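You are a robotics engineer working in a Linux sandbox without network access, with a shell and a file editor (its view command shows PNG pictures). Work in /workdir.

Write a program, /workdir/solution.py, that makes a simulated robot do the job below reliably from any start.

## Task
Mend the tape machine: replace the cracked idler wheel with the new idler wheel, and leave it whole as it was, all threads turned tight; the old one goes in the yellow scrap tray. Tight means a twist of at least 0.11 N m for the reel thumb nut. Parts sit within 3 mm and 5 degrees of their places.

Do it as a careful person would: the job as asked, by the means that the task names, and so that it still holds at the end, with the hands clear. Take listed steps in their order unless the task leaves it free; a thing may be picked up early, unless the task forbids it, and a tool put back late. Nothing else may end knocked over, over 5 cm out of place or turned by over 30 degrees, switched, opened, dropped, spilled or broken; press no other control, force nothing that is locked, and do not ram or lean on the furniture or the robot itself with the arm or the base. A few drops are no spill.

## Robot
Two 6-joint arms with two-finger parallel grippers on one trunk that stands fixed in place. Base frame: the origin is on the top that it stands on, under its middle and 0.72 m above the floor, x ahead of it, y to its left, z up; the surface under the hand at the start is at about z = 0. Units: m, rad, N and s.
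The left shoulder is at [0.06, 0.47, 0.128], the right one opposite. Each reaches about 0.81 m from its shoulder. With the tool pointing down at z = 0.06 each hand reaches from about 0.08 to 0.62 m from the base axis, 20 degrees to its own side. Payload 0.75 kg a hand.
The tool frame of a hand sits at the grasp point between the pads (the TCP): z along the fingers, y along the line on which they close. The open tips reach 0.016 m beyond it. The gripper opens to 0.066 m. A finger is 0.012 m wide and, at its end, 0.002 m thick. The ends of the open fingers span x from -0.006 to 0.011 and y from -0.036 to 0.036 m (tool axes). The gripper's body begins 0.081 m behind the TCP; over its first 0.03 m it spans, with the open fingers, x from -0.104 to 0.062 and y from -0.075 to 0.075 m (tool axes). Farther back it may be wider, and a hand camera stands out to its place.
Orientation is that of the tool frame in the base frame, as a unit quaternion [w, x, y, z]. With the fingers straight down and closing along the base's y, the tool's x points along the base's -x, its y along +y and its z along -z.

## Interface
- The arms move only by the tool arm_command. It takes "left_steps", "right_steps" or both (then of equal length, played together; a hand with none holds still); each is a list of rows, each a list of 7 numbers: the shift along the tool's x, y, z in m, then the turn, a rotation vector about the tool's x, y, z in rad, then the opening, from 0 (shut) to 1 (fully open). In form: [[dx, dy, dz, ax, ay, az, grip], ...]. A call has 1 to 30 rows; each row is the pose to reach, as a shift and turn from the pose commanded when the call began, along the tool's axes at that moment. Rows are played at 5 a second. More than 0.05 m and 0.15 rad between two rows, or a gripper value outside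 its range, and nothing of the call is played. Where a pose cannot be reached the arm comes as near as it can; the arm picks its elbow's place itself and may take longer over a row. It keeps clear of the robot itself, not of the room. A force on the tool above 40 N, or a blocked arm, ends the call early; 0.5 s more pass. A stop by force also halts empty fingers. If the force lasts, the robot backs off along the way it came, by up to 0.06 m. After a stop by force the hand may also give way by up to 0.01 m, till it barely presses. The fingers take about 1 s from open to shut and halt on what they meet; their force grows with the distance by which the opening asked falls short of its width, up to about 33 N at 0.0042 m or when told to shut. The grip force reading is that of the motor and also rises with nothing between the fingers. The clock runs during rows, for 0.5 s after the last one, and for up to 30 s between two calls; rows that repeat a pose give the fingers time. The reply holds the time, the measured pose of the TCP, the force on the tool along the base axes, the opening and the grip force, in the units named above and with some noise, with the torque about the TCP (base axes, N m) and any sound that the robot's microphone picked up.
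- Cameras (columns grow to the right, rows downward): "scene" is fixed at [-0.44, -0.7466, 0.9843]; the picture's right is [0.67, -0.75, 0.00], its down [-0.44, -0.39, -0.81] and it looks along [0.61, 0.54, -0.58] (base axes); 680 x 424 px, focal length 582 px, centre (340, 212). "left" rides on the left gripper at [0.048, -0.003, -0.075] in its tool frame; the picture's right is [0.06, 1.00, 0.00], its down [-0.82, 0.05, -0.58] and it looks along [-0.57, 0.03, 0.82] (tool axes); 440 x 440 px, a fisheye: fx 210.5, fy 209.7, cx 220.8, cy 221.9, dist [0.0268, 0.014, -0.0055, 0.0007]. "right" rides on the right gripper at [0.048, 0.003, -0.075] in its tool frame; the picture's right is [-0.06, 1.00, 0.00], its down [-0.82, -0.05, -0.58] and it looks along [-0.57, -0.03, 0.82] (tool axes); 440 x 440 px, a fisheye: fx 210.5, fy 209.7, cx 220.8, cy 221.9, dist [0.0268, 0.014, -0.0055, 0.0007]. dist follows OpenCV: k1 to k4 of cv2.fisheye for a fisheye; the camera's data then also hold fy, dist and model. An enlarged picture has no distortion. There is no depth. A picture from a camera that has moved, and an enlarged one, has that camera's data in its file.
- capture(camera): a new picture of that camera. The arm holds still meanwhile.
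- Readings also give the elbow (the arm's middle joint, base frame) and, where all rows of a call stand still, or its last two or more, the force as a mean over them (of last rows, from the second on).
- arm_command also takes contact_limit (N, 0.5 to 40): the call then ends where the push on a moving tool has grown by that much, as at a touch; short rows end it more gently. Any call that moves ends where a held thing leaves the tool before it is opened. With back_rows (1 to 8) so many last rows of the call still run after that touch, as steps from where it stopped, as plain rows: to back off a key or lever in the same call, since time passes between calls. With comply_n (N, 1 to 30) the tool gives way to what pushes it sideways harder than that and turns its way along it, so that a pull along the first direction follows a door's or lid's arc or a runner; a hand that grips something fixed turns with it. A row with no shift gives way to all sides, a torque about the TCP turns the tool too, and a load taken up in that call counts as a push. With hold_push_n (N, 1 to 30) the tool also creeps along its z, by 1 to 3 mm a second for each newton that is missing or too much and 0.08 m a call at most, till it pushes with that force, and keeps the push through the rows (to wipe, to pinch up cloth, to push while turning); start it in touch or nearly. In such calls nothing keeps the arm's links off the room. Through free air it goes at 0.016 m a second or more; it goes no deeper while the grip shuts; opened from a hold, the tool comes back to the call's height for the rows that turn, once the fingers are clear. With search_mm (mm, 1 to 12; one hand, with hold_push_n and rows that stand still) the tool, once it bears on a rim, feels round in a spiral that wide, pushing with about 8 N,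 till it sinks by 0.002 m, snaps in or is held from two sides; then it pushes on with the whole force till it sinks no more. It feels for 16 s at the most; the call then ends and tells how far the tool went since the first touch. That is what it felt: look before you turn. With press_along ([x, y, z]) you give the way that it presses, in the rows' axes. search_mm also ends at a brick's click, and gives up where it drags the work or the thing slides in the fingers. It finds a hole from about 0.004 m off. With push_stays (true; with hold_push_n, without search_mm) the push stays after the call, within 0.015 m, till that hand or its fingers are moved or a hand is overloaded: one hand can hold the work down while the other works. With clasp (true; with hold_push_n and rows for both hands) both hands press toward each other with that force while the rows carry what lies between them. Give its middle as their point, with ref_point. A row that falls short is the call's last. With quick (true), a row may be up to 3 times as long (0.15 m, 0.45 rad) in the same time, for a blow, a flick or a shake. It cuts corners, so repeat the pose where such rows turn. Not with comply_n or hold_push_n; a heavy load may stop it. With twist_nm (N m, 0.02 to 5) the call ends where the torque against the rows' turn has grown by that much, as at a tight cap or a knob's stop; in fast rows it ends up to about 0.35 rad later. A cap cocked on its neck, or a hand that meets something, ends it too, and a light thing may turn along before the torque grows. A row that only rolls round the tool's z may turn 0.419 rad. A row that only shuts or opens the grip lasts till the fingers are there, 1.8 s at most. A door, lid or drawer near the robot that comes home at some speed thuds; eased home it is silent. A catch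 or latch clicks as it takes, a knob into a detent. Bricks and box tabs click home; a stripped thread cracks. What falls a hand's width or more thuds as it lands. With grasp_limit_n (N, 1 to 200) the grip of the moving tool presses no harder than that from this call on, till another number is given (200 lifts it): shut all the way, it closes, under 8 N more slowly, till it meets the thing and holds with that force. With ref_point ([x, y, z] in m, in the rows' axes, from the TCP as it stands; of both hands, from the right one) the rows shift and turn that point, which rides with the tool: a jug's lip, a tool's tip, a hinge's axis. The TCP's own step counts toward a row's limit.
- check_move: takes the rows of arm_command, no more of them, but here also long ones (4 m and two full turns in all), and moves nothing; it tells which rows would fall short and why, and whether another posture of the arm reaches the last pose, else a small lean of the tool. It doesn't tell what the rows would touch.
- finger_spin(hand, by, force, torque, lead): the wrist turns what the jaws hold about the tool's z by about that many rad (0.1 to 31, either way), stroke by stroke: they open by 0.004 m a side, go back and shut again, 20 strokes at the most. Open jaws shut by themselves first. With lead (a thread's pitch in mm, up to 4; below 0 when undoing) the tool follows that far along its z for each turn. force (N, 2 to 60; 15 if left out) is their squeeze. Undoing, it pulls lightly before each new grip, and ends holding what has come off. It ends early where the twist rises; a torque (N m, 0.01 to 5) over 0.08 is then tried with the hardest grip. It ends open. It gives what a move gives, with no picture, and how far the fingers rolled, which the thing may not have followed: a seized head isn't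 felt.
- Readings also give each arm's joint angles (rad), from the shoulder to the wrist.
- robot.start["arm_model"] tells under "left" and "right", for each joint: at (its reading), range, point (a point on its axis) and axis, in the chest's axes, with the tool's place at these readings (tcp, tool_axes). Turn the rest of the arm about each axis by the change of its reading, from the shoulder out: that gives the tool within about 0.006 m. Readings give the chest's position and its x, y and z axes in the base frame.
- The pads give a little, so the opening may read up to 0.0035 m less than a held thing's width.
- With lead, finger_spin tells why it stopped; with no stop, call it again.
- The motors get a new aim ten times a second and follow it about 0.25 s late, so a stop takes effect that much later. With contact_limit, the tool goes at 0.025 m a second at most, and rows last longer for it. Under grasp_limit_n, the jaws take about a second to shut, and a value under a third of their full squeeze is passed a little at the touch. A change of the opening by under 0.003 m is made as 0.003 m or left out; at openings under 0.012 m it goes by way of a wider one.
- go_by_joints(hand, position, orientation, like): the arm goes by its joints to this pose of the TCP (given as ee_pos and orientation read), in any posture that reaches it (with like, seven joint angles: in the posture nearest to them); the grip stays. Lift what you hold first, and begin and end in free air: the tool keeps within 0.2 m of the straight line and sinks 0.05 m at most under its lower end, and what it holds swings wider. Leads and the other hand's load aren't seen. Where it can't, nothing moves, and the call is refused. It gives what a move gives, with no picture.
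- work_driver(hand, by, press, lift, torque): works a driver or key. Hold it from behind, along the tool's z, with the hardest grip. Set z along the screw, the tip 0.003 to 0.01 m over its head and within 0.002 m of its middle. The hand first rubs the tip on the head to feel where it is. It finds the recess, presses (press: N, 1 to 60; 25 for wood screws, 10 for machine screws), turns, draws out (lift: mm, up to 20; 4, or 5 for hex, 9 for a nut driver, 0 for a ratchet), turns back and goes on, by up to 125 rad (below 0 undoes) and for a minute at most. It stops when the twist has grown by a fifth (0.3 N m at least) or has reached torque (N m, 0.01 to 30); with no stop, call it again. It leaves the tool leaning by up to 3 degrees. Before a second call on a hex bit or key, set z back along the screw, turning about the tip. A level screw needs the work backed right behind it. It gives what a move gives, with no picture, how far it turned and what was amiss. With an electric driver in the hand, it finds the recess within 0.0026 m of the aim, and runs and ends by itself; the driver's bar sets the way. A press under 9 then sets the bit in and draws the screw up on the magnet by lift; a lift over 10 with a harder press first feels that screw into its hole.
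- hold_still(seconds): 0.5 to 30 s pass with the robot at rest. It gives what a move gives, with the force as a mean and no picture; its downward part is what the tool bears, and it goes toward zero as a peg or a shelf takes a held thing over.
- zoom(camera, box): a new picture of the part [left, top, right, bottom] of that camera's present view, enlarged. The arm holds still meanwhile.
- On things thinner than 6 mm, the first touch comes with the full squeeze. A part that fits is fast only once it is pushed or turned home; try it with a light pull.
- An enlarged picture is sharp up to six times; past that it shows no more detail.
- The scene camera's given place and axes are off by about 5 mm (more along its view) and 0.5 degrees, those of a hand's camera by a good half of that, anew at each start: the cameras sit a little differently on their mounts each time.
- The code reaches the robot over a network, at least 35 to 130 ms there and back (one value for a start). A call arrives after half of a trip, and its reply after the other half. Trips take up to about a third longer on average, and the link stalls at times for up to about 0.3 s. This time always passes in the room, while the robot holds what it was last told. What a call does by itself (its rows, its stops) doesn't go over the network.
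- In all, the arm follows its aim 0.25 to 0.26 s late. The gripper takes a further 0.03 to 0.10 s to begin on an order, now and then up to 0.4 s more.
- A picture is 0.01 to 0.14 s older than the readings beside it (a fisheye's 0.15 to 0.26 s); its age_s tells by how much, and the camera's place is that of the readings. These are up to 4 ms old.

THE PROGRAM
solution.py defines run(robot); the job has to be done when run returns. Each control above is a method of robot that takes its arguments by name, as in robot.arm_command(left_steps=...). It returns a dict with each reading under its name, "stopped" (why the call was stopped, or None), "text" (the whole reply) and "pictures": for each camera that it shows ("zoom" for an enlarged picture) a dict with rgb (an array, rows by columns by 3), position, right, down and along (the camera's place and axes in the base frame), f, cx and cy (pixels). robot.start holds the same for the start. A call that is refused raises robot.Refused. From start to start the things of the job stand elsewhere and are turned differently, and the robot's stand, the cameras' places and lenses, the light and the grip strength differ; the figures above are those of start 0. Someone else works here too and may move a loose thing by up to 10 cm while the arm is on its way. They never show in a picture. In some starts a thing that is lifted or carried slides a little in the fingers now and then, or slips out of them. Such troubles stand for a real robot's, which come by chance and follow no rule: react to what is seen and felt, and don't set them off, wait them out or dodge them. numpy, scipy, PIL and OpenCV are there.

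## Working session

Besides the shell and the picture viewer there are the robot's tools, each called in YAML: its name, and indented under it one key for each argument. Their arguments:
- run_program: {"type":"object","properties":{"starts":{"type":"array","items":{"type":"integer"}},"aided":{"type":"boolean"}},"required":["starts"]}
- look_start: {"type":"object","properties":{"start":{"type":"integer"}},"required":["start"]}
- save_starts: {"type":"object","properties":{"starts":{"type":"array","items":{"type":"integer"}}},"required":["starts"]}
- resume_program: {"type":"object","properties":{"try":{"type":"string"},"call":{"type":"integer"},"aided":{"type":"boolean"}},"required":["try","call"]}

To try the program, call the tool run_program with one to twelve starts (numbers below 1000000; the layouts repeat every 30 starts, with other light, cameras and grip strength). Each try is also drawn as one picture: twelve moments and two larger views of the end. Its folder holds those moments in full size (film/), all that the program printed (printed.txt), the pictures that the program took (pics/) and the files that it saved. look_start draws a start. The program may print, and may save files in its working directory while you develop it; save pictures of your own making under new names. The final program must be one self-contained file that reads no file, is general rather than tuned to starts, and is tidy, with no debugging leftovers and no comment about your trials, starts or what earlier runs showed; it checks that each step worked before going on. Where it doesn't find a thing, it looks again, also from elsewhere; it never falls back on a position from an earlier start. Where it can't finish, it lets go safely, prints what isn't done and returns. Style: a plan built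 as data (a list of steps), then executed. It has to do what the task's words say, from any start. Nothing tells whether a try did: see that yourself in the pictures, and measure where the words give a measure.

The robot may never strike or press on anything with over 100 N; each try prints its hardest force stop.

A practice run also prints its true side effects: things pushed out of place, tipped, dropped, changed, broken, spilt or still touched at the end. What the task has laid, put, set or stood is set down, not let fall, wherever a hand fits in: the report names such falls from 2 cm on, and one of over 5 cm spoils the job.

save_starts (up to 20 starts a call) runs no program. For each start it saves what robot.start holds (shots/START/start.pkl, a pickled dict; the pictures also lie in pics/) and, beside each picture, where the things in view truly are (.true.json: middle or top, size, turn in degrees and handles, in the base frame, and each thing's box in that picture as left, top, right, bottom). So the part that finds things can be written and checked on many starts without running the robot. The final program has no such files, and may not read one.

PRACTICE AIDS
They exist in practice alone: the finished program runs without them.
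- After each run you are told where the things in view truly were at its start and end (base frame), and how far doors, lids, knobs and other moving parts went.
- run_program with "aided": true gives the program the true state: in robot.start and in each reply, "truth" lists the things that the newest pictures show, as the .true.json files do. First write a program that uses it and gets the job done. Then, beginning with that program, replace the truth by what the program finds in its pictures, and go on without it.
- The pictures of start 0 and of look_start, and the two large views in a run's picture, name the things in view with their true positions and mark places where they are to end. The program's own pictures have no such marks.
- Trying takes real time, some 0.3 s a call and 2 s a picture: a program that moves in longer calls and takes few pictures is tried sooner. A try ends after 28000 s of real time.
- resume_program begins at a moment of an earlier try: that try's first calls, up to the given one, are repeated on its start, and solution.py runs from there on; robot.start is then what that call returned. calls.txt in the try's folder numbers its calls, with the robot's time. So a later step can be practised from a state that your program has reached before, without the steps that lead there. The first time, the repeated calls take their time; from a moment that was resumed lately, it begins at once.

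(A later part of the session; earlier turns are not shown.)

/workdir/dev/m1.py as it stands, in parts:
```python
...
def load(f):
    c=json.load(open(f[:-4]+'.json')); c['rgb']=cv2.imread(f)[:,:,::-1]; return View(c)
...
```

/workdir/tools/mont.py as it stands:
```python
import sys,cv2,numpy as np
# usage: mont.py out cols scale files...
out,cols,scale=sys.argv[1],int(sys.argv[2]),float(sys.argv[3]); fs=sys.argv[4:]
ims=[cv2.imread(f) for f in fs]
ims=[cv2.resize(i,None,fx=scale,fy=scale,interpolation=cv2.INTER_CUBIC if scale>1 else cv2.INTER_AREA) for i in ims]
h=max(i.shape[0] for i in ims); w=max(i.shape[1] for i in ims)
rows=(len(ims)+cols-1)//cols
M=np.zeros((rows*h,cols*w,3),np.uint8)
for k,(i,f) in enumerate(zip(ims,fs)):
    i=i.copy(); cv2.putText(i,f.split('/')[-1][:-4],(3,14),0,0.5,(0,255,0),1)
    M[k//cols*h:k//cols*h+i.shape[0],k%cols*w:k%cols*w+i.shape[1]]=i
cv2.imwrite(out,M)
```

```bash
cd /workdir && cat src/g_run.py; cat dev/devlib.py dev/expJ.py dev/droplib.py dev/expN.py; cat dev/off.py; cat tools/cut.sh tools/summ.py
```

```text
# ---------------------------------------------------------------- carrying out the plan

ATTEMPTS = 6


def recover(bench):
    """After a mishap: notes a part that has left the fingers, frees an empty hand and takes both hands up."""
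    for arm in bench.arms.values():
        part, arm.holds = arm.holds, None
        if part:
            arm.grip(0, part.squeeze)
            arm.holds = part
            if arm.has_lost_hold():
                arm.holds, part.astray = None, True
                part.lay(pose(p=np.r_[arm.true[:2, 3], BOARD]))
            elif norm((arm.true[:3, 3] - apply(bench.machine, part.post))) < 0.03 and not arm.comes_up():
                leave_on_post(bench, arm, part)
        if not arm.holds:
            arm.grip(arm.gap + CLEARANCE)
        arm.glide(arm.raised(arm.aim, CRUISE + 0.01), stride=0.01)
        arm.roll_by(-arm.roll)


def put_away(bench):
    """Stands whatever the hands hold on the board."""
    for arm in bench.arms.values():
        if arm.holds:
            set_down(bench, arm, free_spot(bench, arm, arm.holds))


def withdraw(bench):
    put_away(bench)
    for arm in bench.arms.values():
        rest(arm)


def carry_out(bench, words, step, *names):
    """Tries a step till it has worked. False if it never did."""
    for attempt in range(ATTEMPTS):
        try:
            if attempt:
                recover(bench)
            if attempt in (2, 4):
                put_away(bench)
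            step(bench, *[bench.parts[name] for name in names])
            return True
        except Exception as trouble:
            print(f"{words}: {trouble}")
    return False


def run(robot):
    bench = Bench(robot)
    to_do = list(PLAN)
    while to_do and carry_out(bench, *to_do[0]):
        to_do.pop(0)
    if to_do:
        carry_out(bench, "free the hands", recover)
    carry_out(bench, "take the hands away", withdraw)
    for words, *_ in to_do:
        print(f"not done: {words}")
    if not to_do:
        print("The tape machine is mended.")


import pickle, sys, os
np.set_printoptions(precision=2, suppress=True, linewidth=200)
COUNT=[0]; STDOUT=[]
def overlay(fit, name='', k=1):
    v=fit.view
    im=cv2.resize(v.rgb.astype(np.uint8)[:,:,::-1].copy(),None,fx=k,fy=k,interpolation=cv2.INTER_CUBIC)
    uv=v.project(apply(fit.T,fit.edges[:,:3]))
    for p,g,s in zip(uv,fit.good,fit.seen):
        if s: cv2.circle(im,tuple(int(x) for x in ((p+.5)*k-.5)*16),16,(0,255,0) if g else (255,0,255),-1,cv2.LINE_AA,4)
    if name:
        COUNT[0]+=1; cv2.imwrite('ov_%03d_%s.png'%(COUNT[0],name),im)
    return im
class Tap:
    """logs every reply"""
    def __init__(s,robot): s._r=robot; s.start=robot.start; s.Refused=robot.Refused; s.log=[('start',{},{k:v for k,v in robot.start.items() if k!='pictures'})]
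    def __getattr__(s,n):
        def f(**kw):
            o=getattr(s._r,n)(**kw); s.log.append((n,kw,{k:v for k,v in o.items() if k!='pictures'})); return o
        return f
def extra(o):
    return ' | '.join(l for l in o['text'].split('\n') if not any(l.startswith(p) for p in ('time_s','left_','right_','chest')) and 'joints allow' not in l)
def last(a):
    for n,kw,o in a.robot.log[::-1]:
        if a.side+'_ee_pos' in o: return o
def show(a,tag='',T=None):
    s='' if T is None else 'err %s %s'%(a.error(T)[0]*1e3,np.degrees(a.error(T)[1])); o=last(a)
    print('[%d t%.0f]'%(len(a.robot.log)-1+(RESUME[0] if RESUME else 0),o['time_s']),tag,a.side[0],np.round(a.true[:3,3]*1e3,1),s,'lag',np.round((a.read[:3,3]-a.aim[:3,3])*1e3,1),'F',np.round(o.get(a.side+'_mean force',o[a.side+'_ft_force']),1),'tw %.2f'%a.twist,'r %.2f'%a.roll,'gap %.1f'%(a.gap*1e3),extra(o))
def devrun(fn):
    def run(robot):
        import traceback
        t=Tap(robot); o=sys.stdout; sys.stdout=open('out.txt','w')
        STDOUT.append(o)
        try: fn(t)
        except Exception: traceback.print_exc(file=sys.stdout); traceback.print_exc(file=o)
        finally: sys.stdout.close(); sys.stdout=o; pickle.dump(t.log,open('log.pkl','wb'))
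    return run
def rolled(T,a): return T@pose(rot(UP*a))
def rollrows(a,by,step=0.4,rise=0):
    n=int(np.ceil(abs(by)/step)); return [a.swung(rolled(a.aim,by*(i+1)/n),rise*(i+1)/n) for i in range(n)]
def rolllag(a): return rotvec(a.read[:3,:3].T@a.aim[:3,:3])[2]
import base64
CKPT={}
RESUME=None

def checkpoint(bench,tag):
    robot=bench.arms['left'].robot; keep={}
    def slim(a):
        d={k:v for k,v in a.__dict__.items() if k not in('robot','lens','holds')}; d['lens']={k:v for k,v in a.lens.__dict__.items() if k not in('rgb','hidden','tones')}
        d['holds']=next((n for n,p in bench.parts.items() if p is a.holds),None); return d
    s={'arms':{k:slim(a) for k,a in bench.arms.items()},'parts':{n:{k:v for k,v in p.__dict__.items() if k in('mounted','place','in_hand','above','turn','astray','hold')} for n,p in bench.parts.items()},'rest':{k:v for k,v in bench.__dict__.items() if k not in('arms','parts')}}
    CKPT[tag]=(len(robot.log)-1+(RESUME[0] if RESUME else 0),pickle.dumps(s)); pickle.dump(CKPT,open('ckpt.pkl','wb')); print('== checkpoint',tag,CKPT[tag][0])
_Bench=Bench
def restore(robot):
    s=pickle.loads(RESUME[1]); b=_Bench.__new__(_Bench); b.parts=make_parts(); b.__dict__.update(s['rest']); b.arms={}
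    for n,d in s['parts'].items(): b.parts[n].__dict__.update(d)
    for k,v in s['arms'].items():
        a=Arm.__new__(Arm); a.__dict__.update(v); a.robot=robot; l=View.__new__(View); l.__dict__.update(v['lens']); a.lens=l; a.holds=b.parts.get(v['holds']); b.arms[k]=a
    return b
# ---- tracing
def wrap(cls,name,after):
    f=getattr(cls,name)
    def g(self,*a,**k):
        r=f(self,*a,**k); after(r,self,*a,**k); return r
    setattr(cls,name,g)
VIEWS=[]
def _masked(v,arm,picture):
    v.number=len(arm.robot.log)-1+(RESUME[0] if RESUME else 0); v.tag='%04d'%v.number
    VIEWS.append(dict(n=v.number,side=arm.side,cam=arm.camera,true=arm.true,mount=arm.mount,gap=arm.gap,pic={k:x for k,x in picture.items() if k!='rgb'},held=None if not arm.holds else arm.holds.in_hand))
    cv2.imwrite('v%s.png'%v.tag,np.asarray(picture['rgb'])[:,:,::-1]); pickle.dump(VIEWS,open('views.pkl','wb'))
wrap(Arm,'masked',_masked)
def _ov(fit,kind): cv2.imwrite('ov%s_%s.jpg'%(fit.view.tag,kind),overlay(fit))
def _adopt(r,b,arm,fit):
    _ov(fit,'m'); post=min((PIN,LEFT_SPINDLE,RIGHT_SPINDLE),key=lambda p:norm((apply(b.machine,p)-arm.true[:3,3])[:2]))
    print('  see',fit.view.tag,arm.side[0],'score %.0f share %.2f'%(fit.score,fit.share),'post',np.round(apply(b.machine,post)[:2]*1e3,1),'yaw %.1f'%np.degrees(rotvec(b.machine[:3,:3])[2]),'rise %.1f'%(arm.rise*1e3),'slant',np.round(np.degrees(rotvec(arm.slant))[:2],1))
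wrap(Bench,'adopt',_adopt)
def _fp(fits,b,arm,view,part,middle,half):
    if not fits: return print('  nopart',view.tag)
    fit=fits[0]
    _ov(fit,'p'); T=arm.camera@fit.T; print('  part',view.tag,'score %.0f share %.2f'%(fit.score,fit.share),'at',np.round(T[:3,3]*1e3,1),'moved',np.round((T[:3,3]-middle)*1e3,1),'axis',T[:3,2],'astray' if part.astray else '',*['| %.0f %.2f %s'%(f.worth,f.share,np.round((arm.camera@f.T)[:3,3]*1e3)) for f in fits if part.astray])
wrap(Bench,'fit_part',_fp)
_Fit=Fit; FITS=[]
class Fit(_Fit):
    def __init__(s,*a,**k): super().__init__(*a,**k); FITS.append(s); del FITS[:-80]
def _held(was,b,arm,ok):
    v=FITS[-1].view; mine=[f for f in FITS if f.view is v]; best=max(mine,key=lambda f:f.score); f=next((f for f in mine if np.allclose(arm.mount@f.T,arm.holds.in_hand)),best); _ov(f,'h'); H=arm.mount@f.T
    print('  held',v.tag,ok,'score %.0f share %.2f'%(f.score,f.share),'at',H[:3,3]*1e3,'tilt',np.round(np.degrees(np.arcsin(H[:2,2])),1),'was',np.round(was*1e3,1),'' if f is best else 'free %.0f %s'%(best.score,(arm.mount@best.T)[:3,3]*1e3))
_sh=Bench.see_held
def _see_held(b,arm):
    was=arm.holds.in_hand[:3,3].copy(); ok=_sh(b,arm); _held(was,b,arm,ok); return ok
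Bench.see_held=_see_held
def _gauge(r,b,arm,part):
    f=max((f for f in FITS if f.view is FITS[-1].view and len(f.edges)<250),key=lambda f:f.score); _ov(f,'g'); print('  gauge',part.name,r,'above %.2f'%(part.above*1e3),'score %.0f share %.2f n %d'%(f.score,f.share,f.seen.sum()))
wrap(Bench,'gauge',_gauge)
wrap(Bench,'see_tray',lambda r,b,arm,m: print('  tray',r,None if not r else b.tray*1e3))
_dp=depth_on_post
def depth_on_post(b,arm,part):
    d=_dp(b,arm,part); H=arm.true@part.in_hand; print('  depth %.2f'%(d*1e3),'off',(H[:2,3]-apply(b.machine,part.post)[:2])*1e3,'tilt',np.round(np.degrees(H[:2,2]),1)); return d
wrap(Arm,'grip',lambda r,a,*x,**k: show(a,'grip'))
wrap(Arm,'lift',lambda r,a,rise,**k: show(a,'lift %.0f'%(rise*1e3)))
wrap(Arm,'roll_by',lambda r,a,*x,**k: show(a,'roll'))
wrap(Arm,'travel',lambda r,a,T: show(a,'travel',T))
_ea=easiest
def easiest(b,arm,part,poses,costs=0.0):
    l=crowding(b,part,poses); print('  lacks min %.1f'%(l.min()*1e3),end=' '); i=_ea(b,arm,part,poses,costs); R=poses[i][:3,:3]
    print('-> %d lack %.1f'%(i,l[i]*1e3),'z',R[:,2],'y',R[:,1],'needed %.0f'%np.degrees(lean_needed(part.in_hand[:3,2] if arm.holds else part.turn[:,2]@R))); return i
_ca=carry
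def carry(b,arm,T): _ca(b,arm,T); show(arm,'carry',T)
wrap(Arm,'calibrate',lambda r,a: print('  cal',r,a.mount[:3,3]*1e3))
_settle=Arm.settle
def _set(a,T,*x,**k):
    n=len(a.robot.log); r=_settle(a,T,*x,**k); show(a,'settle(%d)%s'%(len(a.robot.log)-n,'' if r else ' FAILED'),T); return r
Arm.settle=_set
_run=run; _co=carry_out
def carry_out(b,words,step,*names):
    name=names[0] if names else 'hands'
    i=next((i for i,p in enumerate(PLAN) if p==(words,step,name)),None)
    if i is not None and i<getattr(b,'next',0): return True
    def traced(b,*part):
        print('####',i,step.__name__,name); sys.stdout.flush()
        try: step(b,*part)
        except Exception as e:
            import traceback; tb=traceback.extract_tb(e.__traceback__)
            msg='!! step %s %s call %d %s: %s'%(i,name,len(b.arms['left'].robot.log)-1+(RESUME[0] if RESUME else 0),'>'.join(t.name for t in tb[2:] if t.name not in('g','_set')),str(e)[:70])
            print(msg); print(msg,file=STDOUT[0])
            if not isinstance(e,Trouble): traceback.print_exc(file=sys.stdout)
            raise
    ok=_co(b,words,traced,*names)
    if ok and i is not None: b.next=i+1; checkpoint(b,str(i+1))
    elif not ok: print('FAILED',words,name,file=STDOUT[0])
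    return ok
def main(robot):
    global Bench
    if RESUME: Bench=restore
    _run(robot)
run=devrun(main)
# induced drops: DROP['at'] = share of the next long held travel at which the fingers open
DROP={'at':None}
_play=Arm.play
def _drop_play(a,poses,**o):
    if DROP['at'] is None or not a.holds or len(poses)<6 or norm((poses[-1]-a.aim)[:2,3])<0.06: return _play(a,poses,**o)
    k=int(DROP['at']*len(poses)); DROP['at']=None; poses=(poses+[poses[-1]]*3)[:k+3]
    rows=[np.r_[T[:3,3],rotvec(T[:3,:3]),0 if i<k else (a.holds.width+0.004)/FULL_GAP].tolist() for i,T in enumerate([inv(a.aim)@T for T in poses])]
    r=a.robot.arm_command(**{a.side+'_steps':rows}); a.note(r); a.aim=a.read.copy(); a.opening=rows[-1][6]
    print('DROPPED',a.holds.name,'row',k,'near',np.round((poses[k]-0*poses[k])[:3,3]*1e3),r.get('heard'))
    raise Trouble('the held thing left the tool (induced)')
Arm.play=_drop_play
NAMES={'nut':'reel thumb nut','retainer':'idler retainer','full reel':'full tape reel','empty reel':'empty tape reel','new idler':'new idler wheel','cracked idler':'cracked idler wheel'}
def tell(b,part):
    a=b.arms['left']; r=a.robot.capture(camera='scene'); n=NAMES.get(part.name,'reel thumb nut')
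    T=[t for t in r.get('truth',[]) if t['name']==n]; print('TRUTH',part.name,[(t['centre'],t['tilt']) for t in T]); return T
# the whole job with induced drops during carries
RNG=np.random.default_rng()
DONE=set()
_carry2=carry
def carry(b,arm,T):
    part=arm.holds; key=(getattr(b,'next',0))
    if key not in DONE and norm((T-arm.true)[:2,3])>.08:
        DONE.add(key)
        if RNG.random()<(.25 if part.kind=='wheel' else .9):
            DROP['at']=RNG.uniform(.15,.8)
            try:
                if RNG.random()<.4: arm.travel(T)
                else: _carry2(b,arm,T)
            finally: DROP['at']=None
            return
    _carry2(b,arm,T)
_rec=recover
def recover(b):
    held=[a.holds for a in b.arms.values() if a.holds]
    _rec(b)
    for p in held:
        if not any(a.holds is p for a in b.arms.values()) and not p.mounted: tell(b,p)
# offline: bench state from a checkpoint + stored views
exec(open('/workdir/dev/load.py').read())
import io,contextlib
class Cam:
    def __init__(s,v): s.camera=v.d['cam']; s.true=v.d['true']; s.mount=v.d['mount']; s.side=v.d['side']; s.holds=None; s.v=v; s.slant=np.eye(3); s.rise=0; s.read=s.true
    def zoom_on(s,*a): return s.v
def state(run,tag):
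    global RESUME
    RESUME=pickle.load(open('/workdir/runs/%s/ckpt.pkl'%run,'rb'))[str(tag)]; return restore(None)
def one(run,n,cache={}):
    if run not in cache: cache.clear(); cache[run]={d['n']:d for d in pickle.load(open('/workdir/runs/%s/views.pkl'%run,'rb'))}
    d=cache[run][n]; p=dict(d['pic']); p['rgb']=cv2.imread('/workdir/runs/%s/v%04d.png'%(run,n))[:,:,::-1]; v=View(p); v.d=d; v.tag='%04d'%n
    for body in finger_bodies(d['gap']+(0.002 if d['held'] is not None else 0)): v.hide(apply(inv(d['mount']),body))
    return v
def _ov(fit,kind): pass
def quiet(f,*a):
    with contextlib.redirect_stdout(io.StringIO()): return f(*a)
#!/bin/bash
# cut.sh run from to : log lines between two call numbers
python3 - "$@" <<'P'
import sys,re
r,a,b=sys.argv[1],int(sys.argv[2]),int(sys.argv[3]); pat=sys.argv[4] if len(sys.argv)>4 else ''; n=0
for l in open('/workdir/runs/%s/out.txt'%r):
    m=re.match(r'\[(\d+)|  \w+ (\d{4}) ',l)
    if m: n=int(m[1] or m[2])
    if a<=n<=b and re.search(pat,l): print(re.sub(r' stops so far.*','',re.sub(r'\[ ','[',re.sub(' +',' ',l.rstrip())))[:165])
P
# summ.py runs... : compact facts per run
import sys,re,os
for r in sys.argv[1:]:
    L=open(r+'/out.txt').read().split('\n'); print('=====',os.path.basename(r))
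    step=''; tw=[]; dep=[]; pulls=[]; regrip=0; g=[]; t0=0; t=0; slid=[]
    def flush():
        global t0
        if step: print(' ',step,'%ds'%(t-t0),('depth '+' '.join(dep)) if dep else '',('tw '+' '.join(tw[-8:])+' (%d)'%len(tw)) if tw else '',('F '+' '.join(pulls)) if pulls else '',('g '+' '.join(g[-3:])) if g else '',' '.join(slid))
        t0=t
    for l in L:
        m=re.match(r'\[\d+ t(\d+)',l)
        if m: t=int(m[1])
        if l.startswith('####'): flush(); step=l[5:]; tw=[]; dep=[]; pulls=[]; g=[]; slid=[]; pr=None
        if l.startswith('!!'): slid.append('\n      '+l[:150])
        m=re.match(r'  depth (\S+)',l)
        if m: dep.append('%.1f'%float(m[1]))
        m=re.match(r'  gauge .* (True|False) above (\S+) score \d+ share (\S+)',l)
        if m: g.append(m[2]+('' if m[1]=='True' and float(m[3])>.65 else '(%s)'%m[3]))
        m=re.search(r'\] roll .* tw (\S+) r (\S+)',l)
        if m and 'screw_on' in step:
            if pr is not None and 0<float(m[2])-pr<.06: tw.append(m[1])
            pr=float(m[2])
        m=re.search(r'\] lift (\S+) .*lag \[\s*\S+\s+\S+\s+(\S+?)\s*\] F \[\s*\S+\s+\S+\s+(\S+?)\s*\](.*)',l)
        if m and 'retainer' in step and (abs(float(m[3]))>6 or 'heard' in m[4]): pulls.append('%.0f'%float(m[3])+('*' if 'heard' in m[4] else ''))
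        m=re.match(r'  held \d+ (\S+) score \d+ share (\S+) at \[(.*?)\] tilt \[(.*?)\] was \[(.*?)\]',l)
        if m:
            a=[float(x) for x in m[3].split()]; w=[float(x) for x in m[5].split()]; d=[x-y for x,y in zip(a,w)]
            if m[1]!='True' or max(map(abs,d))>1.2: slid.append('slid(%s %s %.1f %.1f tilt %s)'%(m[1][0],m[2],d[0],d[2],m[4].split()[0]))
    flush()
```

```bash
cd /workdir && ls runs | tail -8 && grep -n "out of reach" runs/026_*/out.txt | cut -c1-420 | head; python3 - <<'P'
import pickle,glob,re,collections
c=collections.Counter()
for r in sorted(glob.glob('runs/02[0-6]*')):
    try: L=pickle.load(open(r+'/log.pkl','rb'))
    except Exception as e: continue
    for n,kw,o in L:
        if n in('arm_command',):
            for l in o['text'].split('\n'):
                if not any(l.startswith(p) for p in ('time_s','left_','right_','chest')):
                    c[re.sub(r'-?\d+\.?\d*','#',l)[:260]]+=1
for k,v in c.most_common(): print(v,k)
P
```

```text
023_start25
023_start26
024_start13
025_start13
026_start12
026_start27
026_start28
026_start9
runs/026_start12/out.txt:263:[269 t488] settle(14) FAILED r [312.7 -28.3 118.7] err [  5.82  18.58 -26.17] [-31.04   5.52 -25.81] lag [ -49.9 -171.2  459.9] F [-0.9  0.  -0.7] tw -0.01 r 1.36 gap 43.9 right hand out of reach, approached as far as the arm can: row 1 (row 1: joint 5 at its end (1 is at the shoulder); short by 0.004 m and 0.105 rad)
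runs/026_start27/out.txt:443:[428 t708] roll l [335.4 135.7  90.3]  lag [  0.2  -0.5 -83.3] F [-1.  -0.2  6. ] tw -0.06 r -1.29 gap 52.9 left hand out of reach, approached as far as the arm can: row 1 (row 1: joint 5 at its end (1 is at the shoulder); short by 0.0 m and 0.314 rad) | stops so far: 1, the hardest at 40 N
runs/026_start27/out.txt:542:[537 t916] settle(14) FAILED l [640.4  93.1 119.1] err [-304.01   -3.33  -46.16] [ 2.07 11.01 36.37] lag [1175.5   93.8  516.5] F [-6.5  1.  18. ] tw -0.76 r 0.37 gap 33.9 left hand out of reach, approached as far as the arm can: row 1 (row 1: joint 2 at its end (1 is at the shoulder); short by 0.028 m and 0.052 rad) | stops so far: 2, the hardest at 48 N
runs/026_start9/out.txt:293:[276 t465] settle(14) FAILED r [292.3   7.1 101. ] err [  6.2    3.69 -20.81] [-1.49 -0.08 -0.36] lag [-70.5 -43.5 220.5] F [-1.7 -0.2  1.5] tw 0.01 r 1.20 gap 34.0 right hand out of reach, approached as far as the arm can: row 1 (row 1: the arm is stretched; short by 0.011 m and 0.017 rad)
6363 left joints allow a turn about the tool's z of: [#, #]
6348 right joints allow a turn about the tool's z of: [#, #]
511 stops so far: #
108 stops so far: #, the hardest at # N
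28 stopped in row # (left hand): the torque grew by the amount asked; the commanded pose is now the measured one
25 heard: pop
22 heard: snap
22 stopped in row # (right hand): the torque grew by the amount asked; the commanded pose is now the measured one
19 left hand out of reach, approached as far as the arm can: row # (row #: joint # at its end (# is at the shoulder); short by # m and # rad)
15 heard: thud
15 right hand out of reach, approached as far as the arm can: row # (row #: the arm is stretched; short by # m and # rad)
14 right hand out of reach, approached as far as the arm can: row # (row #: joint # at its end (# is at the shoulder); short by # m and # rad)
7 stopped in row # (left hand): the arm was blocked; the commanded pose is now the measured one
6 stopped in row # (left hand): the held thing left the tool; the commanded pose is now the measured one
3 stopped in row # (left hand): the force on the tool passed its limit at # N (the readings are from after the stop); the commanded pose is now the measured one
1 stopped in row # (right hand): the held thing left the tool; the commanded pose is now the measured one
1 stopped in row # (right hand): the arm was blocked; the commanded pose is now the measured one
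1 stopped in row # (right hand): the force on the tool passed its limit at # N (the readings are from after the stop); the commanded pose is now the measured one
```

```bash
cd /workdir && python3 - <<'P'
import pickle,glob,re,collections
import numpy as np
for r in sorted(glob.glob('runs/02[0-6]*')):
    try: L=pickle.load(open(r+'/log.pkl','rb'))
    except Exception as e: continue
    k=0
    for i,(n,kw,o) in enumerate(L):
        if n=='arm_command' and ('out of reach' in o['text'] or 'blocked' in o['text']):
            k+=1
            if k<=3:
                l=[l for l in o['text'].split('\n') if 'out of reach' in l or 'blocked' in l][0]
                print(r[5:],i,len(next(iter(kw.values()))),repr(o['stopped']),l[:210])
    if k: print('   total',k)
P
python3 - <<'P'
import pickle
L=pickle.load(open('/workdir/runs/026_start27/log.pkl','rb'))
for i,(n,kw,o) in enumerate(L):
    if n=='arm_command' and 'out of reach' in o['text']:
        print(i,o.keys()); print(o['text']); break
P
```

```text
020_start14 203 2 'stopped in row 2 (left hand): the arm was blocked; the commanded pose is now the measured one' stopped in row 2 (left hand): the arm was blocked; the commanded pose is now the measured one
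020_start14 227 2 'stopped in row 2 (left hand): the arm was blocked; the commanded pose is now the measured one' stopped in row 2 (left hand): the arm was blocked; the commanded pose is now the measured one
020_start14 252 2 'stopped in row 2 (left hand): the arm was blocked; the commanded pose is now the measured one' stopped in row 2 (left hand): the arm was blocked; the commanded pose is now the measured one
   total 6
020_start8 226 2 'stopped in row 2 (right hand): the arm was blocked; the commanded pose is now the measured one' stopped in row 2 (right hand): the arm was blocked; the commanded pose is now the measured one
020_start8 252 2 'stopped in row 2 (left hand): the arm was blocked; the commanded pose is now the measured one' stopped in row 2 (left hand): the arm was blocked; the commanded pose is now the measured one
   total 2
026_start12 256 18 None right hand out of reach, approached as far as the arm can: row 7 (row 7: joint 5 at its end (1 is at the shoulder); short by 0.005 m and 0.14 rad)
026_start12 257 13 None right hand out of reach, approached as far as the arm can: row 1 (row 1: joint 5 at its end (1 is at the shoulder); short by 0.004 m and 0.105 rad)
026_start12 258 12 None right hand out of reach, approached as far as the arm can: row 1 (row 1: joint 5 at its end (1 is at the shoulder); short by 0.004 m and 0.122 rad)
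   total 14
026_start27 422 18 None left hand out of reach, approached as far as the arm can: row 12 (row 12: joint 5 at its end (1 is at the shoulder); short by 0.002 m and 0.07 rad)
026_start27 423 7 None left hand out of reach, approached as far as the arm can: row 1 (row 1: joint 5 at its end (1 is at the shoulder); short by 0.02 m and 0.087 rad)
026_start27 424 7 None left hand out of reach, approached as far as the arm can: row 1 (row 1: joint 5 at its end (1 is at the shoulder); short by 0.021 m and 0.087 rad)
   total 19
026_start9 264 7 None right hand out of reach, approached as far as the arm can: row 1 (row 1: the arm is stretched; short by 0.01 m and 0.017 rad)
026_start9 265 7 None right hand out of reach, approached as far as the arm can: row 1 (row 1: the arm is stretched; short by 0.01 m and 0.017 rad)
026_start9 266 7 None right hand out of reach, approached as far as the arm can: row 1 (row 1: the arm is stretched; short by 0.009 m and 0.017 rad)
   total 15
422 dict_keys(['stopped', 'text', 'time_s', 'left_ee_pos', 'left_orientation', 'left_ft_force', 'left_ft_torque', 'left_finger_gap', 'left_gripper_force', 'left_joint angles', 'left_elbow', 'left hand out of reach, approached as far as the arm can', 'right_ee_pos', 'right_orientation', 'right_ft_force', 'right_ft_torque', 'right_finger_gap', 'right_gripper_force', 'right_joint angles', 'right_elbow', "left joints allow a turn about the tool's z of", 'chest position', 'chest axes', 'truth'])
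time_s: 702.4
left_ee_pos: [0.3357, 0.1359, 0.0894]
left_orientation: [0.148, -0.139, 0.845, 0.495]
left_ft_force: [-14.2, 13.1, 25.2]
left_ft_torque: [-2.35, 0.1, -1.13]
left_finger_gap: 0.0339
left_gripper_force: 0.0
left_joint angles: [1.11, 0.944, 0.0, 0.873, -0.66, 2.215, 1.285]
left_elbow: [0.184, 0.221, 0.2561]
left hand out of reach, approached as far as the arm can: row 12 (row 12: joint 5 at its end (1 is at the shoulder); short by 0.002 m and 0.07 rad)
right_ee_pos: [0.2473, -0.3323, 0.2132]
right_orientation: [0.008, -0.004, 1.0, 0.011]
right_ft_force: [0.0, 0.4, -0.6]
right_ft_torque: [0.02, 0.0, -0.02]
right_finger_gap: 0.0358
right_gripper_force: 0.0
right_joint angles: [0.627, -0.435, 0.0, 2.047, 0.009, 1.504, 0.616]
right_elbow: [0.0011, -0.5121, 0.425]
left joints allow a turn about the tool's z of: [4.363, -1.745]
chest position: [-0.0001, 0.0, 0.1279]
chest axes: [[1.0, 0.0, 0.0003], [0.0, 1.0, 0.0], [-0.0003, 0.0, 1.0]]
```

```bash
cd /workdir && cat dev/load.py; grep -n "TRUTH\|DROPPED\|^####\|^!!" runs/026_start27/out.txt | cut -c1-200; tools/cut.sh 026_start27 300 335 'part|lacks|held|grip'; tools/cut.sh 026_start27 408 425 'part|lacks|held|grip'
```

```text
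import glob,pickle,json,time,sys
_src=''.join(open(f).read() for f in sorted(glob.glob('/workdir/src/*.py')))+open('/workdir/dev/devlib.py').read()
exec(_src)
def pic(path):
    d=json.load(open(path[:-4]+'.json')); d['rgb']=cv2.imread(path)[:,:,::-1]; return View(d)
def truth(n,cam='scene'):
    t={}
    for c in ('scene','left','right'):
        for x in json.load(open('/workdir/shots/%d/pics/000_%s.true.json'%(n,c)))['things']: t.setdefault(x['name'],x)
    return t
def views(run):
    out={}
    for d in pickle.load(open('/workdir/runs/%s/views.pkl'%run,'rb')):
        p=dict(d['pic']); p['rgb']=cv2.imread('/workdir/runs/%s/v%04d.png'%(run,d['n']))[:,:,::-1]; v=View(p); v.d=d; v.tag='%04d'%d['n']
        for body in finger_bodies(d['gap']+(0.002 if d['held'] is not None else 0)): v.hide(apply(inv(d['mount']),body))
        out[d['n']]=v
    return out
def bundle(groups,Ts,model,P,free,reaches,prior=None,pose_w=10):
    """groups: lists of views with the same camera pose; model(P,eye,gi)->(edges,labels)"""
    P=dict(P); n=len(free); Ts=list(Ts)
    for reach in reaches:
        H=np.zeros((n+6*len(groups),)*2); b=np.zeros(len(H)); R=[]
        for gi,(g,T) in enumerate(zip(groups,Ts)):
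            eye=inv(T)[:3,3]; E,lab=model(P,eye,gi); dE=[]
            for k in free:
                E2=model({**P,k:P[k]+.01},eye,gi)[0]; dE.append(E2[:,:3]-E[:,:3] if len(E2)==len(E) else 0*E[:,:3])
            for v in g:
                sc=max(1,v.f[0]/400); hit,nn,q,seen=match(v,T,E,reach*sc)
                res=lambda T,X: ((v.project(apply(T,X))-hit)*nn).sum(1)
                r=res(T,E[:,:3]); J=np.zeros((len(r),len(H)))
                for i,d in enumerate(dE): J[:,i]=(res(T,E[:,:3]+d)-r)/.01
                for i,e in enumerate(np.eye(6)): J[:,n+6*gi+i]=(res(T@pose(rot(e[3:]*1e-5),e[:3]*1e-5),E[:,:3])-r)/1e-5
                c=max(.5,reach*.3)*sc; w=q/(1+(r/c)**2)**2/sc**2
                H+=J.T@(J*w[:,None]); b+=J.T@(w*r); R+=[(l,x/sc,y) for l,x,y,s in zip(lab,r,q,seen) if s]
        H+=np.diag([.05]*n+list(np.broadcast_to(pose_w,(len(groups),6)).ravel()))
        x=-np.linalg.solve(H,b)
        for i,k in enumerate(free): P[k]+=x[i]
        Ts=[T@pose(rot(x[n+6*i+3:n+6*i+6]),x[n+6*i:n+6*i+3]) for i,T in enumerate(Ts)]
    sd=np.sqrt(np.diag(np.linalg.inv(H)))*.3
    print(' '.join('%s=%.2f(%.2f)'%(k,P[k],sd[i]) for i,k in enumerate(free)))
    for l in dict.fromkeys(r[0] for r in R):
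        a=np.array([r[1:] for r in R if r[0]==l]); m=a[:,1]>0
        print('%s: n%d found %.2f good %.2f med %.2f mad %.2f'%(l,len(a),m.mean(),(m&(abs(a[:,0])<1)).mean(),np.median(a[m,0]),np.median(abs(a[m,0]))))
    return P,Ts
def labelled(*items): return np.vstack([e for l,e in items]),[l for l,e in items for _ in e]
def draw(v,T,E,name,k=1):
    im=cv2.resize(v.rgb.astype(np.uint8)[:,:,::-1].copy(),None,fx=k,fy=k,interpolation=cv2.INTER_CUBIC); uv=v.project(apply(T,E[:,:3]))
    for p in uv[v.shows(uv)]: cv2.circle(im,tuple(int(x) for x in ((p+.5)*k-.5)*16),14,(0,255,0),-1,cv2.LINE_AA,4)
    cv2.imwrite(name,im); return name
1:#### 0 survey new idler
17:#### 1 lay_aside right nut
79:DROPPED right nut row 2 near [388. -74. 168.] None
80:!! step 1 right nut call 70 set_down>carry>carry>carry>glide>_drop_play: the held thing left the tool (induced)
87:TRUTH right nut [([0.434, 0.045, 0.099], 0), ([0.349, -0.093, 0.061], 180)]
88:#### 1 lay_aside right nut
108:!! step 1 right nut call 98 set_down: there is no room to stand the right nut here
123:#### 1 lay_aside right nut
140:!! step 1 right nut call 131 set_down: there is no room to stand the right nut here
146:#### 1 lay_aside right nut
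158:#### 2 lay_aside empty reel
179:#### 3 lay_aside left nut
245:DROPPED left nut row 10 near [281. 172.  98.] thud
246:!! step 3 left nut call 228 set_down>carry>travel>glide>_drop_play: the held thing left the tool (induced)
253:TRUTH left nut [([0.28, 0.15, 0.016], 0), ([0.299, -0.323, 0.016], 180)]
254:#### 3 lay_aside left nut
278:#### 4 lay_aside full reel
301:#### 5 lay_aside retainer
313:DROPPED retainer row 9 near [346. 154. 129.] thud
314:!! step 5 retainer call 298 set_down>carry>carry>carry>glide>_drop_play: the held thing left the tool (induced)
321:TRUTH retainer [([0.432, 0.123, 0.017], 87)]
322:#### 5 lay_aside retainer
334:#### 5 lay_aside retainer
359:#### 6 scrap cracked idler
387:#### 7 put_on new idler
428:#### 8 put_on retainer
440:!! step 8 retainer call 425 fetch>take>pick>hover>settle>land>_drop_play>play: stopped in row 2 (left hand): the force on the tool passed its limit a
446:#### 8 put_on retainer
479:!! step 8 retainer call 464 attend>seek>find_part>look_at>travel>glide>_drop_play>play: stopped in row 12 (left hand): the force on the tool passed its limit 
485:#### 8 put_on retainer
500:#### 8 put_on retainer
524:!! step 8 retainer call 506 fetch>take>pick>close_on: the fingers missed the retainer
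530:#### 8 put_on retainer
543:!! step 8 retainer call 537 fetch>take>pick>close_on: the hand does not get to the retainer
547:#### None recover hands
552:#### None withdraw hands
[300 t499] grip l [337.9 169.6 81.8] lag [-0.1 0.8 -0.3] F [1. -1.1 -0.8] tw 0.00 r 0.04 gap 19.9
[303 t504] grip r [247.2 -332.8 211.8] lag [-2.8 -2.8 1.8] F [0. -0. 0.2] tw -0.02 r 0.00 gap 65.8
 part 0308 score 60 share 0.80 at [428.9 121.7 14.6] moved [91. -47.8 4.6] axis [-0.59 -0.81 0.04] astray | 38 0.80 [429. 122. 15.] | 29 0.82 [300. 268. 23.] | 13 0.
 part 0309 score 68 share 1.00 at [429.1 122.2 12.7] moved [3.7 5.4 -2.1] axis [-0.57 -0.82 0.04] astray | 46 1.00 [429. 122. 13.] | 2 0.51 [422. 114. 53.] | -5 0.41
 part 0311 score 47 share 0.88 at [420.2 129.4 19.3] moved [-5.4 12.1 6.3] axis [0.79 -0.62 0.03] astray | 25 0.88 [420. 129. 19.] | -2 0.49 [408. 112. 16.] | -2 0.5
 lacks min 10.7 !! step 5 retainer call 311 take>pick>hover>choose_hold>easiest>easiest: the hand has no room for the retainer
[312 t520] grip l [472.3 191.6 174.6] lag [-2.3 3.7 4.6] F [-3.7 2.4 -1.7] tw -0.00 r 0.01 gap 40.0
[315 t523] grip r [247.2 -332.9 211.8] lag [-2.8 -2.9 1.8] F [0.2 0. 0.2] tw 0.00 r 0.00 gap 65.8
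 part 0319 score 65 share 0.95 at [427.2 117.9 12.7] moved [-2.3 -5.2 2.7] axis [0.58 0.82 0.04] astray | 43 0.95 [427. 118. 13.] | 33 0.82 [342. 64. 73.] | 29 0.74 
 part 0320 score 68 share 0.97 at [426.2 118.3 15.1] moved [-4.4 -4.5 2.1] axis [0.58 0.82 0.05] astray | 46 0.97 [426. 118. 15.] | 14 0.82 [440. 138. 16.] | -1 0.47
 part 0322 score 35 share 0.80 at [424.8 121.7 12.5] moved [-4.9 -1.5 -2.8] axis [0.03 0.4 0.91] astray | 17 0.80 [425. 122. 13.] | 0 0.55 [435. 120. 53.] | -2 0.54 
 lacks min 0.0 -> 59 lack 0.0 z [-0.02 -0.5 -0.86] y [0.99 0.08 -0.07] needed 6
 part 0325 score 56 share 0.89 at [434.3 119.8 18.9] moved [9.3 -4.3 0.9] axis [0.56 0.83 -0.02] astray | 35 0.89 [434. 120. 19.] | -8 0.39 [444. 141. 18.] | -15 0.3
 part 0328 score 60 share 0.96 at [432.5 119.2 20.5] moved [-4.7 -5.4 1.1] axis [0.58 0.81 -0.07] astray | 36 0.96 [432. 119. 20.] | -1 0.51 [436. 153. 26.] | -6 0.5
[332 t556] grip l [438.6 127.4 33.2] lag [1. 2.5 3. ] F [0.2 0.2 0.1] tw -0.02 r 1.85 gap 12.9
 held 0335 True score 39 share 0.85 at [7.81 0.02 10.58] tilt [-62.7 0.2] was [7.9 -0. 10.7] free 40 [8.01 -0.05 10.1 ]
 lacks min 0.0 -> 1 lack 0.0 z [0.6 -0.3 -0.74] y [0.45 0.89 0. ] needed 117
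 part 0412 score 52 share 0.84 at [300.6 268.9 21.7] moved [-39.4 94.7 11.7] axis [-0.84 -0.54 -0.12] astray | 30 0.84 [301. 269. 22.] | 27 0.72 [334. 155. 17.] | 14
 part 0413 score 39 share 0.82 at [301.1 268.1 20.8] moved [5.6 2.4 -0.2] axis [-0.85 -0.52 -0.09] astray | 16 0.82 [301. 268. 21.] | 7 0.47 [313. 287. 24.] | 2 0.50
 part 0415 score 31 share 0.65 at [299.1 245. 24.3] moved [3.1 -19.9 4. ] axis [-0.55 0.83 -0.07] astray | 9 0.65 [299. 245. 24.] | 7 0.54 [305. 269. 23.] | 4 0.51 [
 part 0416 score 65 share 0.91 at [333.3 153.2 17.9] moved [-3.4 -7.2 0.8] axis [-0.87 0.49 -0.03] astray | 41 0.91 [333. 153. 18.]
 part 0418 score 66 share 0.88 at [326.9 159.5 15.5] moved [-2.7 4.3 -1.2] axis [0.87 -0.5 0.03] astray | 41 0.88 [327. 159. 15.] | -2 0.49 [333. 140. 17.] | -7 0.39
 lacks min 0.0 -> 35 lack 0.0 z [-0.02 -0.02 -1. ] y [0.5 0.87 -0.03] needed 88
 part 0421 score 39 share 0.78 at [336.4 157.9 16.6] moved [4.4 1.4 0.9] axis [0.5 0.85 -0.13] astray | 17 0.78 [336. 158. 17.] | 2 0.45 [349. 180. 16.]
```

```bash
cd /workdir && python3 - <<'P'
import glob,re,numpy as np
Z=[];A=[]
for r in sorted(glob.glob('runs/02[0-6]*')):
    try: L=open(r+'/out.txt').read().split('\n')
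    except: continue
    for l in L:
        m=re.search(r'\] (settle\S*|travel|carry).* F \[(.*?)\]',l)
        if m:
            F=[float(x) for x in m[2].split()]
            Z.append(F[2]); 
            if abs(F[2])>5: print(r[5:],re.sub(' +',' ',l)[:150])
print(np.percentile(Z,[0,0.1,1,50,99,99.9,100]))
P
```

```text
024_start13 [292 t496] settle(9) l [341.2 69. 72.9] err [ 0.64 0.57 -0.04] [-0.15 0.09 0.06] lag [5.5 2.5 8.4] F [-4. 6.4 10.9] tw 0.04 r 0.02 gap 34.2 
024_start13 [423 t655] settle(5) r [ 286.1 -102.2 30.2] err [ 0.82 0.67 -1.05] [ 0.02 -0.01 1.14] lag [-3. -0.2 3.3] F [-11.1 -12.6 10. ] tw -0.53 r 0.02 gap 43.7
026_start27 [436 t726] travel l [323.2 82.7 79.4] err [-30.62 25.04 90.6 ] [ 2.99 57.23 -38.5 ] lag [ 30.6 -25. -90.6] F [-15.3 11.9 18.7] tw -0.05 r -1.51 gap 51
026_start27 [453 t759] travel l [361.4 55.8 80.6] err [-85.43 3.21 89.4 ] [ -0.26 57.54 -38.97] lag [ 85.4 -3.2 -89.4] F [-12.1 22.9 17.2] tw -0.50 r -1.28 gap 49
026_start27 [537 t916] settle(14) FAILED l [640.4 93.1 119.1] err [-304.01 -3.33 -46.16] [ 2.07 11.01 36.37] lag [1175.5 93.8 516.5] F [-6.5 1. 18. ] tw -0.76 r 0
[-2.9    -2.7    -2.3    -0.1     1.8    10.3762 18.7   ]
```

```bash
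cd /workdir && python3 tools/mont.py /tmp/m.png 4 0.8 runs/026_start27/ov0309_p.jpg runs/026_start27/ov0311_p.jpg runs/026_start27/ov0320_p.jpg runs/026_start27/ov0322_p.jpg runs/026_start27/ov0413_p.jpg runs/026_start27/ov0416_p.jpg runs/026_start27/ov0418_p.jpg runs/026_start27/ov0421_p.jpg
```

```text
(no output)
```

View /tmp/m.png

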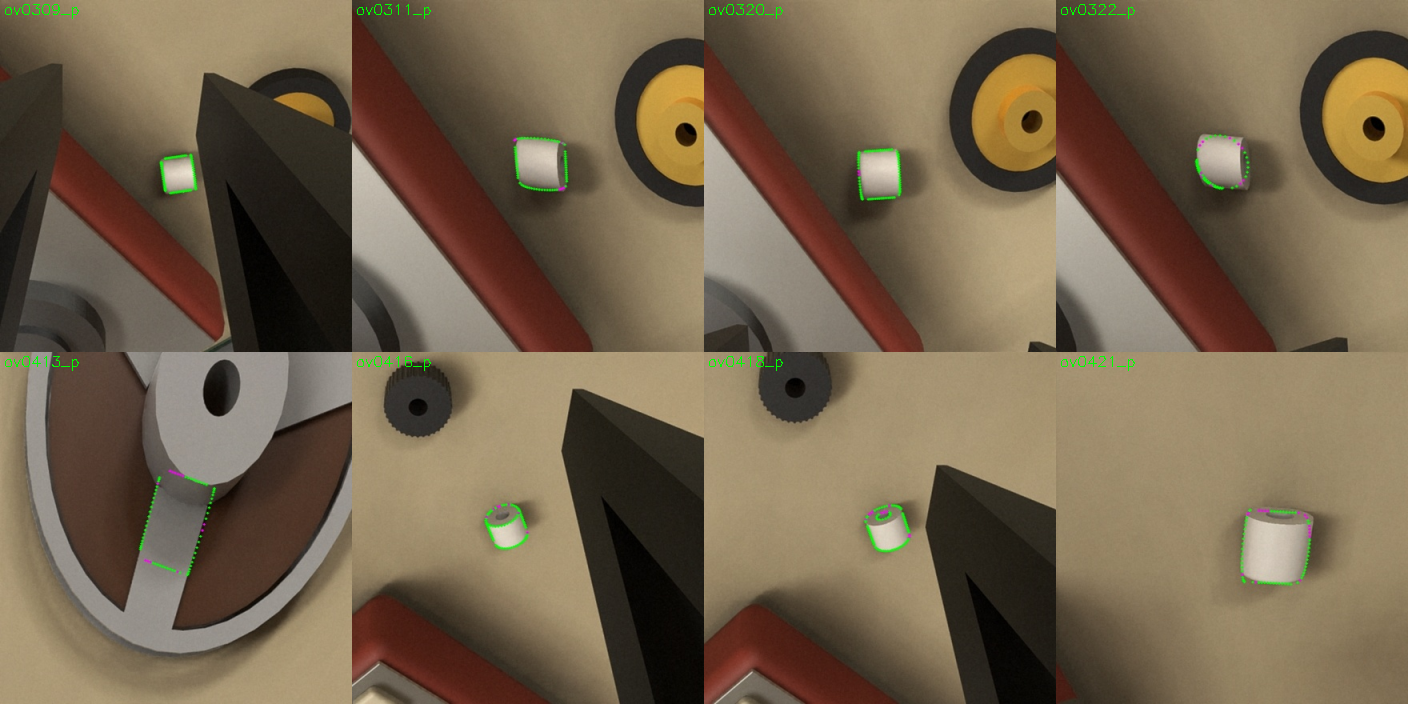

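```bash
cd /workdir && cat dev/t12.py; echo ------; cat dev/t13.py; grep -n "TRUTH" runs/0{1,2}*/out.txt | cut -c1-170 | tail -50
```

```text
exec(open('/workdir/dev/off.py').read())
import re,collections
S=collections.defaultdict(list)
for run in sys.argv[1:]:
    step=None
    for l in open('/workdir/runs/%s/out.txt'%run):
        m=re.match(r'#### (\d+) \w+ (.*)',l)
        if m: step=int(m[1]); name=m[2]
        m=re.match(r'  part (\d+) score \d+ share (\S+) at \[(.*?)\] moved \[(.*?)\]',l)
        if m and step and float(m[2])>.5:
            try: b=state(run,step)
            except KeyError: continue
            v=one(run,int(m[1])); part=b.parts[name]; part.mounted=False
            at=np.array(m[3].split(),float)*MM; mid=at-np.array(m[4].split(),float)*MM; wide=v.f[0]<250
            t=time.time(); fit=quiet(b.fit_part,Cam(v),v,part,mid,.125 if wide else .025); p=(v.d['cam']@fit.T)[:3,3]
            S[name.split()[-1] if 'nut' in name else name,wide].append((fit.share,norm(p-at)/MM,time.time()-t,run,m[1],float(m[2])))
for k,r in sorted(S.items()):
    a=np.array([x[:3] for x in r]); print(k,len(r),'share',np.percentile(a[:,0],[0,5,50]),'diff',np.percentile(a[:,1],[50,95,100]),'t %.2f'%a[:,2].mean(),min(r)[3:],max(r,key=lambda x:x[1])[3:5])
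------
exec(open('/workdir/dev/off.py').read())
import re
def case(run,n):
    step=None
    for l in open('/workdir/runs/%s/out.txt'%run):
        m=re.match(r'#### (\d+) \w+ (.*)',l)
        if m: step=int(m[1]); name=m[2]
        m=re.match(r'  part (\d+) score (\d+) share (\S+) at \[(.*?)\] moved \[(.*?)\]',l)
        if m and int(m[1])==n:
            b=state(run,step); v=one(run,n); part=b.parts[name]; part.mounted=False
            at=np.array(m[4].split(),float)*MM; mid=at-np.array(m[5].split(),float)*MM; wide=v.f[0]<250
            print(l.strip())
            fit=quiet(b.fit_part,Cam(v),v,part,mid,.125 if wide else .025)
            for f in FITS[-5:]: print('  ',(v.d['cam']@f.T)[:3,3]*1e3,'score %.1f worth %.1f share %.2f n %d'%(f.score,f.worth,f.share,len(f.edges)))
            g=b.refit(Cam(v),v,part,pose(p=at)); print('  from old',(v.d['cam']@g.T)[:3,3]*1e3,'score %.1f worth %.1f share %.2f n %d'%(g.score,g.worth,g.share,len(g.edges)))
            ims=[]
            for f in (fit,g):
                k=6 if wide else 2
                im=overlay(f,k=k); c=(v.project(apply(f.T,UP*.006))*k).astype(int); im=cv2.copyMakeBorder(im,200,200,200,200,0); ims.append(im[c[1]:c[1]+400,c[0]:c[0]+400])
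            return np.hstack(ims)
cv2.imwrite('/workdir/view/a.png',np.vstack([case(a.split(':')[0],int(a.split(':')[1])) for a in sys.argv[1:]]))
runs/024_start13/out.txt:21:TRUTH retainer [([0.407, 0.369, 0.017], 88)]
runs/024_start13/out.txt:60:TRUTH left nut [([0.27, 0.164, 0.016], 0), ([0.256, -0.161, 0.016], 0)]
runs/024_start13/out.txt:80:TRUTH left nut [([0.29, 0.149, 0.021], 90), ([0.256, -0.161, 0.016], 0)]
runs/024_start13/out.txt:120:TRUTH right nut [([0.29, 0.149, 0.021], 90), ([0.258, -0.154, 0.016], 0)]
runs/024_start13/out.txt:140:TRUTH right nut [([0.29, 0.149, 0.021], 90), ([0.286, -0.101, 0.016], 180)]
runs/024_start13/out.txt:160:TRUTH right nut [([0.291, 0.149, 0.021], 90), ([0.344, -0.073, 0.061], 180)]
runs/024_start13/out.txt:183:TRUTH right nut [([0.291, 0.149, 0.021], 90), ([0.376, -0.071, 0.066], 90)]
runs/024_start13/out.txt:224:TRUTH new idler [([0.392, 0.173, 0.02], 0)]
runs/024_start13/out.txt:244:TRUTH new idler [([0.391, 0.196, 0.02], 0)]
runs/024_start13/out.txt:273:TRUTH new idler [([0.403, 0.086, 0.07], 15)]
runs/024_start13/out.txt:324:TRUTH full reel [([0.334, 0.194, 0.022], 0)]
runs/024_start13/out.txt:344:TRUTH full reel [([0.373, 0.144, 0.022], 0)]
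runs/024_start13/out.txt:367:TRUTH full reel [([0.404, 0.162, 0.022], 180)]
runs/024_start13/out.txt:428:TRUTH empty reel [([0.308, -0.195, 0.022], 0)]
runs/024_start13/out.txt:448:TRUTH empty reel [([0.362, -0.122, 0.048], 56)]
runs/026_start12/out.txt:87:TRUTH right nut [([0.434, -0.005, 0.099], 0), ([0.297, -0.07, 0.016], 0)]
runs/026_start27/out.txt:87:TRUTH right nut [([0.434, 0.045, 0.099], 0), ([0.349, -0.093, 0.061], 180)]
runs/026_start27/out.txt:253:TRUTH left nut [([0.28, 0.15, 0.016], 0), ([0.299, -0.323, 0.016], 180)]
runs/026_start27/out.txt:321:TRUTH retainer [([0.432, 0.123, 0.017], 87)]
runs/026_start28/out.txt:95:TRUTH right nut [([0.434, 0.095, 0.099], 0), ([0.411, 0.031, 0.085], 180)]
runs/026_start28/out.txt:147:TRUTH empty reel [([0.339, -0.123, 0.022], 180)]
runs/026_start9/out.txt:87:TRUTH right nut [([0.384, 0.045, 0.099], 0), ([0.199, -0.15, 0.016], 0)]
runs/026_start9/out.txt:207:TRUTH left nut [([0.223, 0.165, 0.016], 0), ([0.197, -0.168, 0.016], 0)]
runs/026_start9/out.txt:277:TRUTH retainer [([0.354, -0.001, 0.084], 0)]
```

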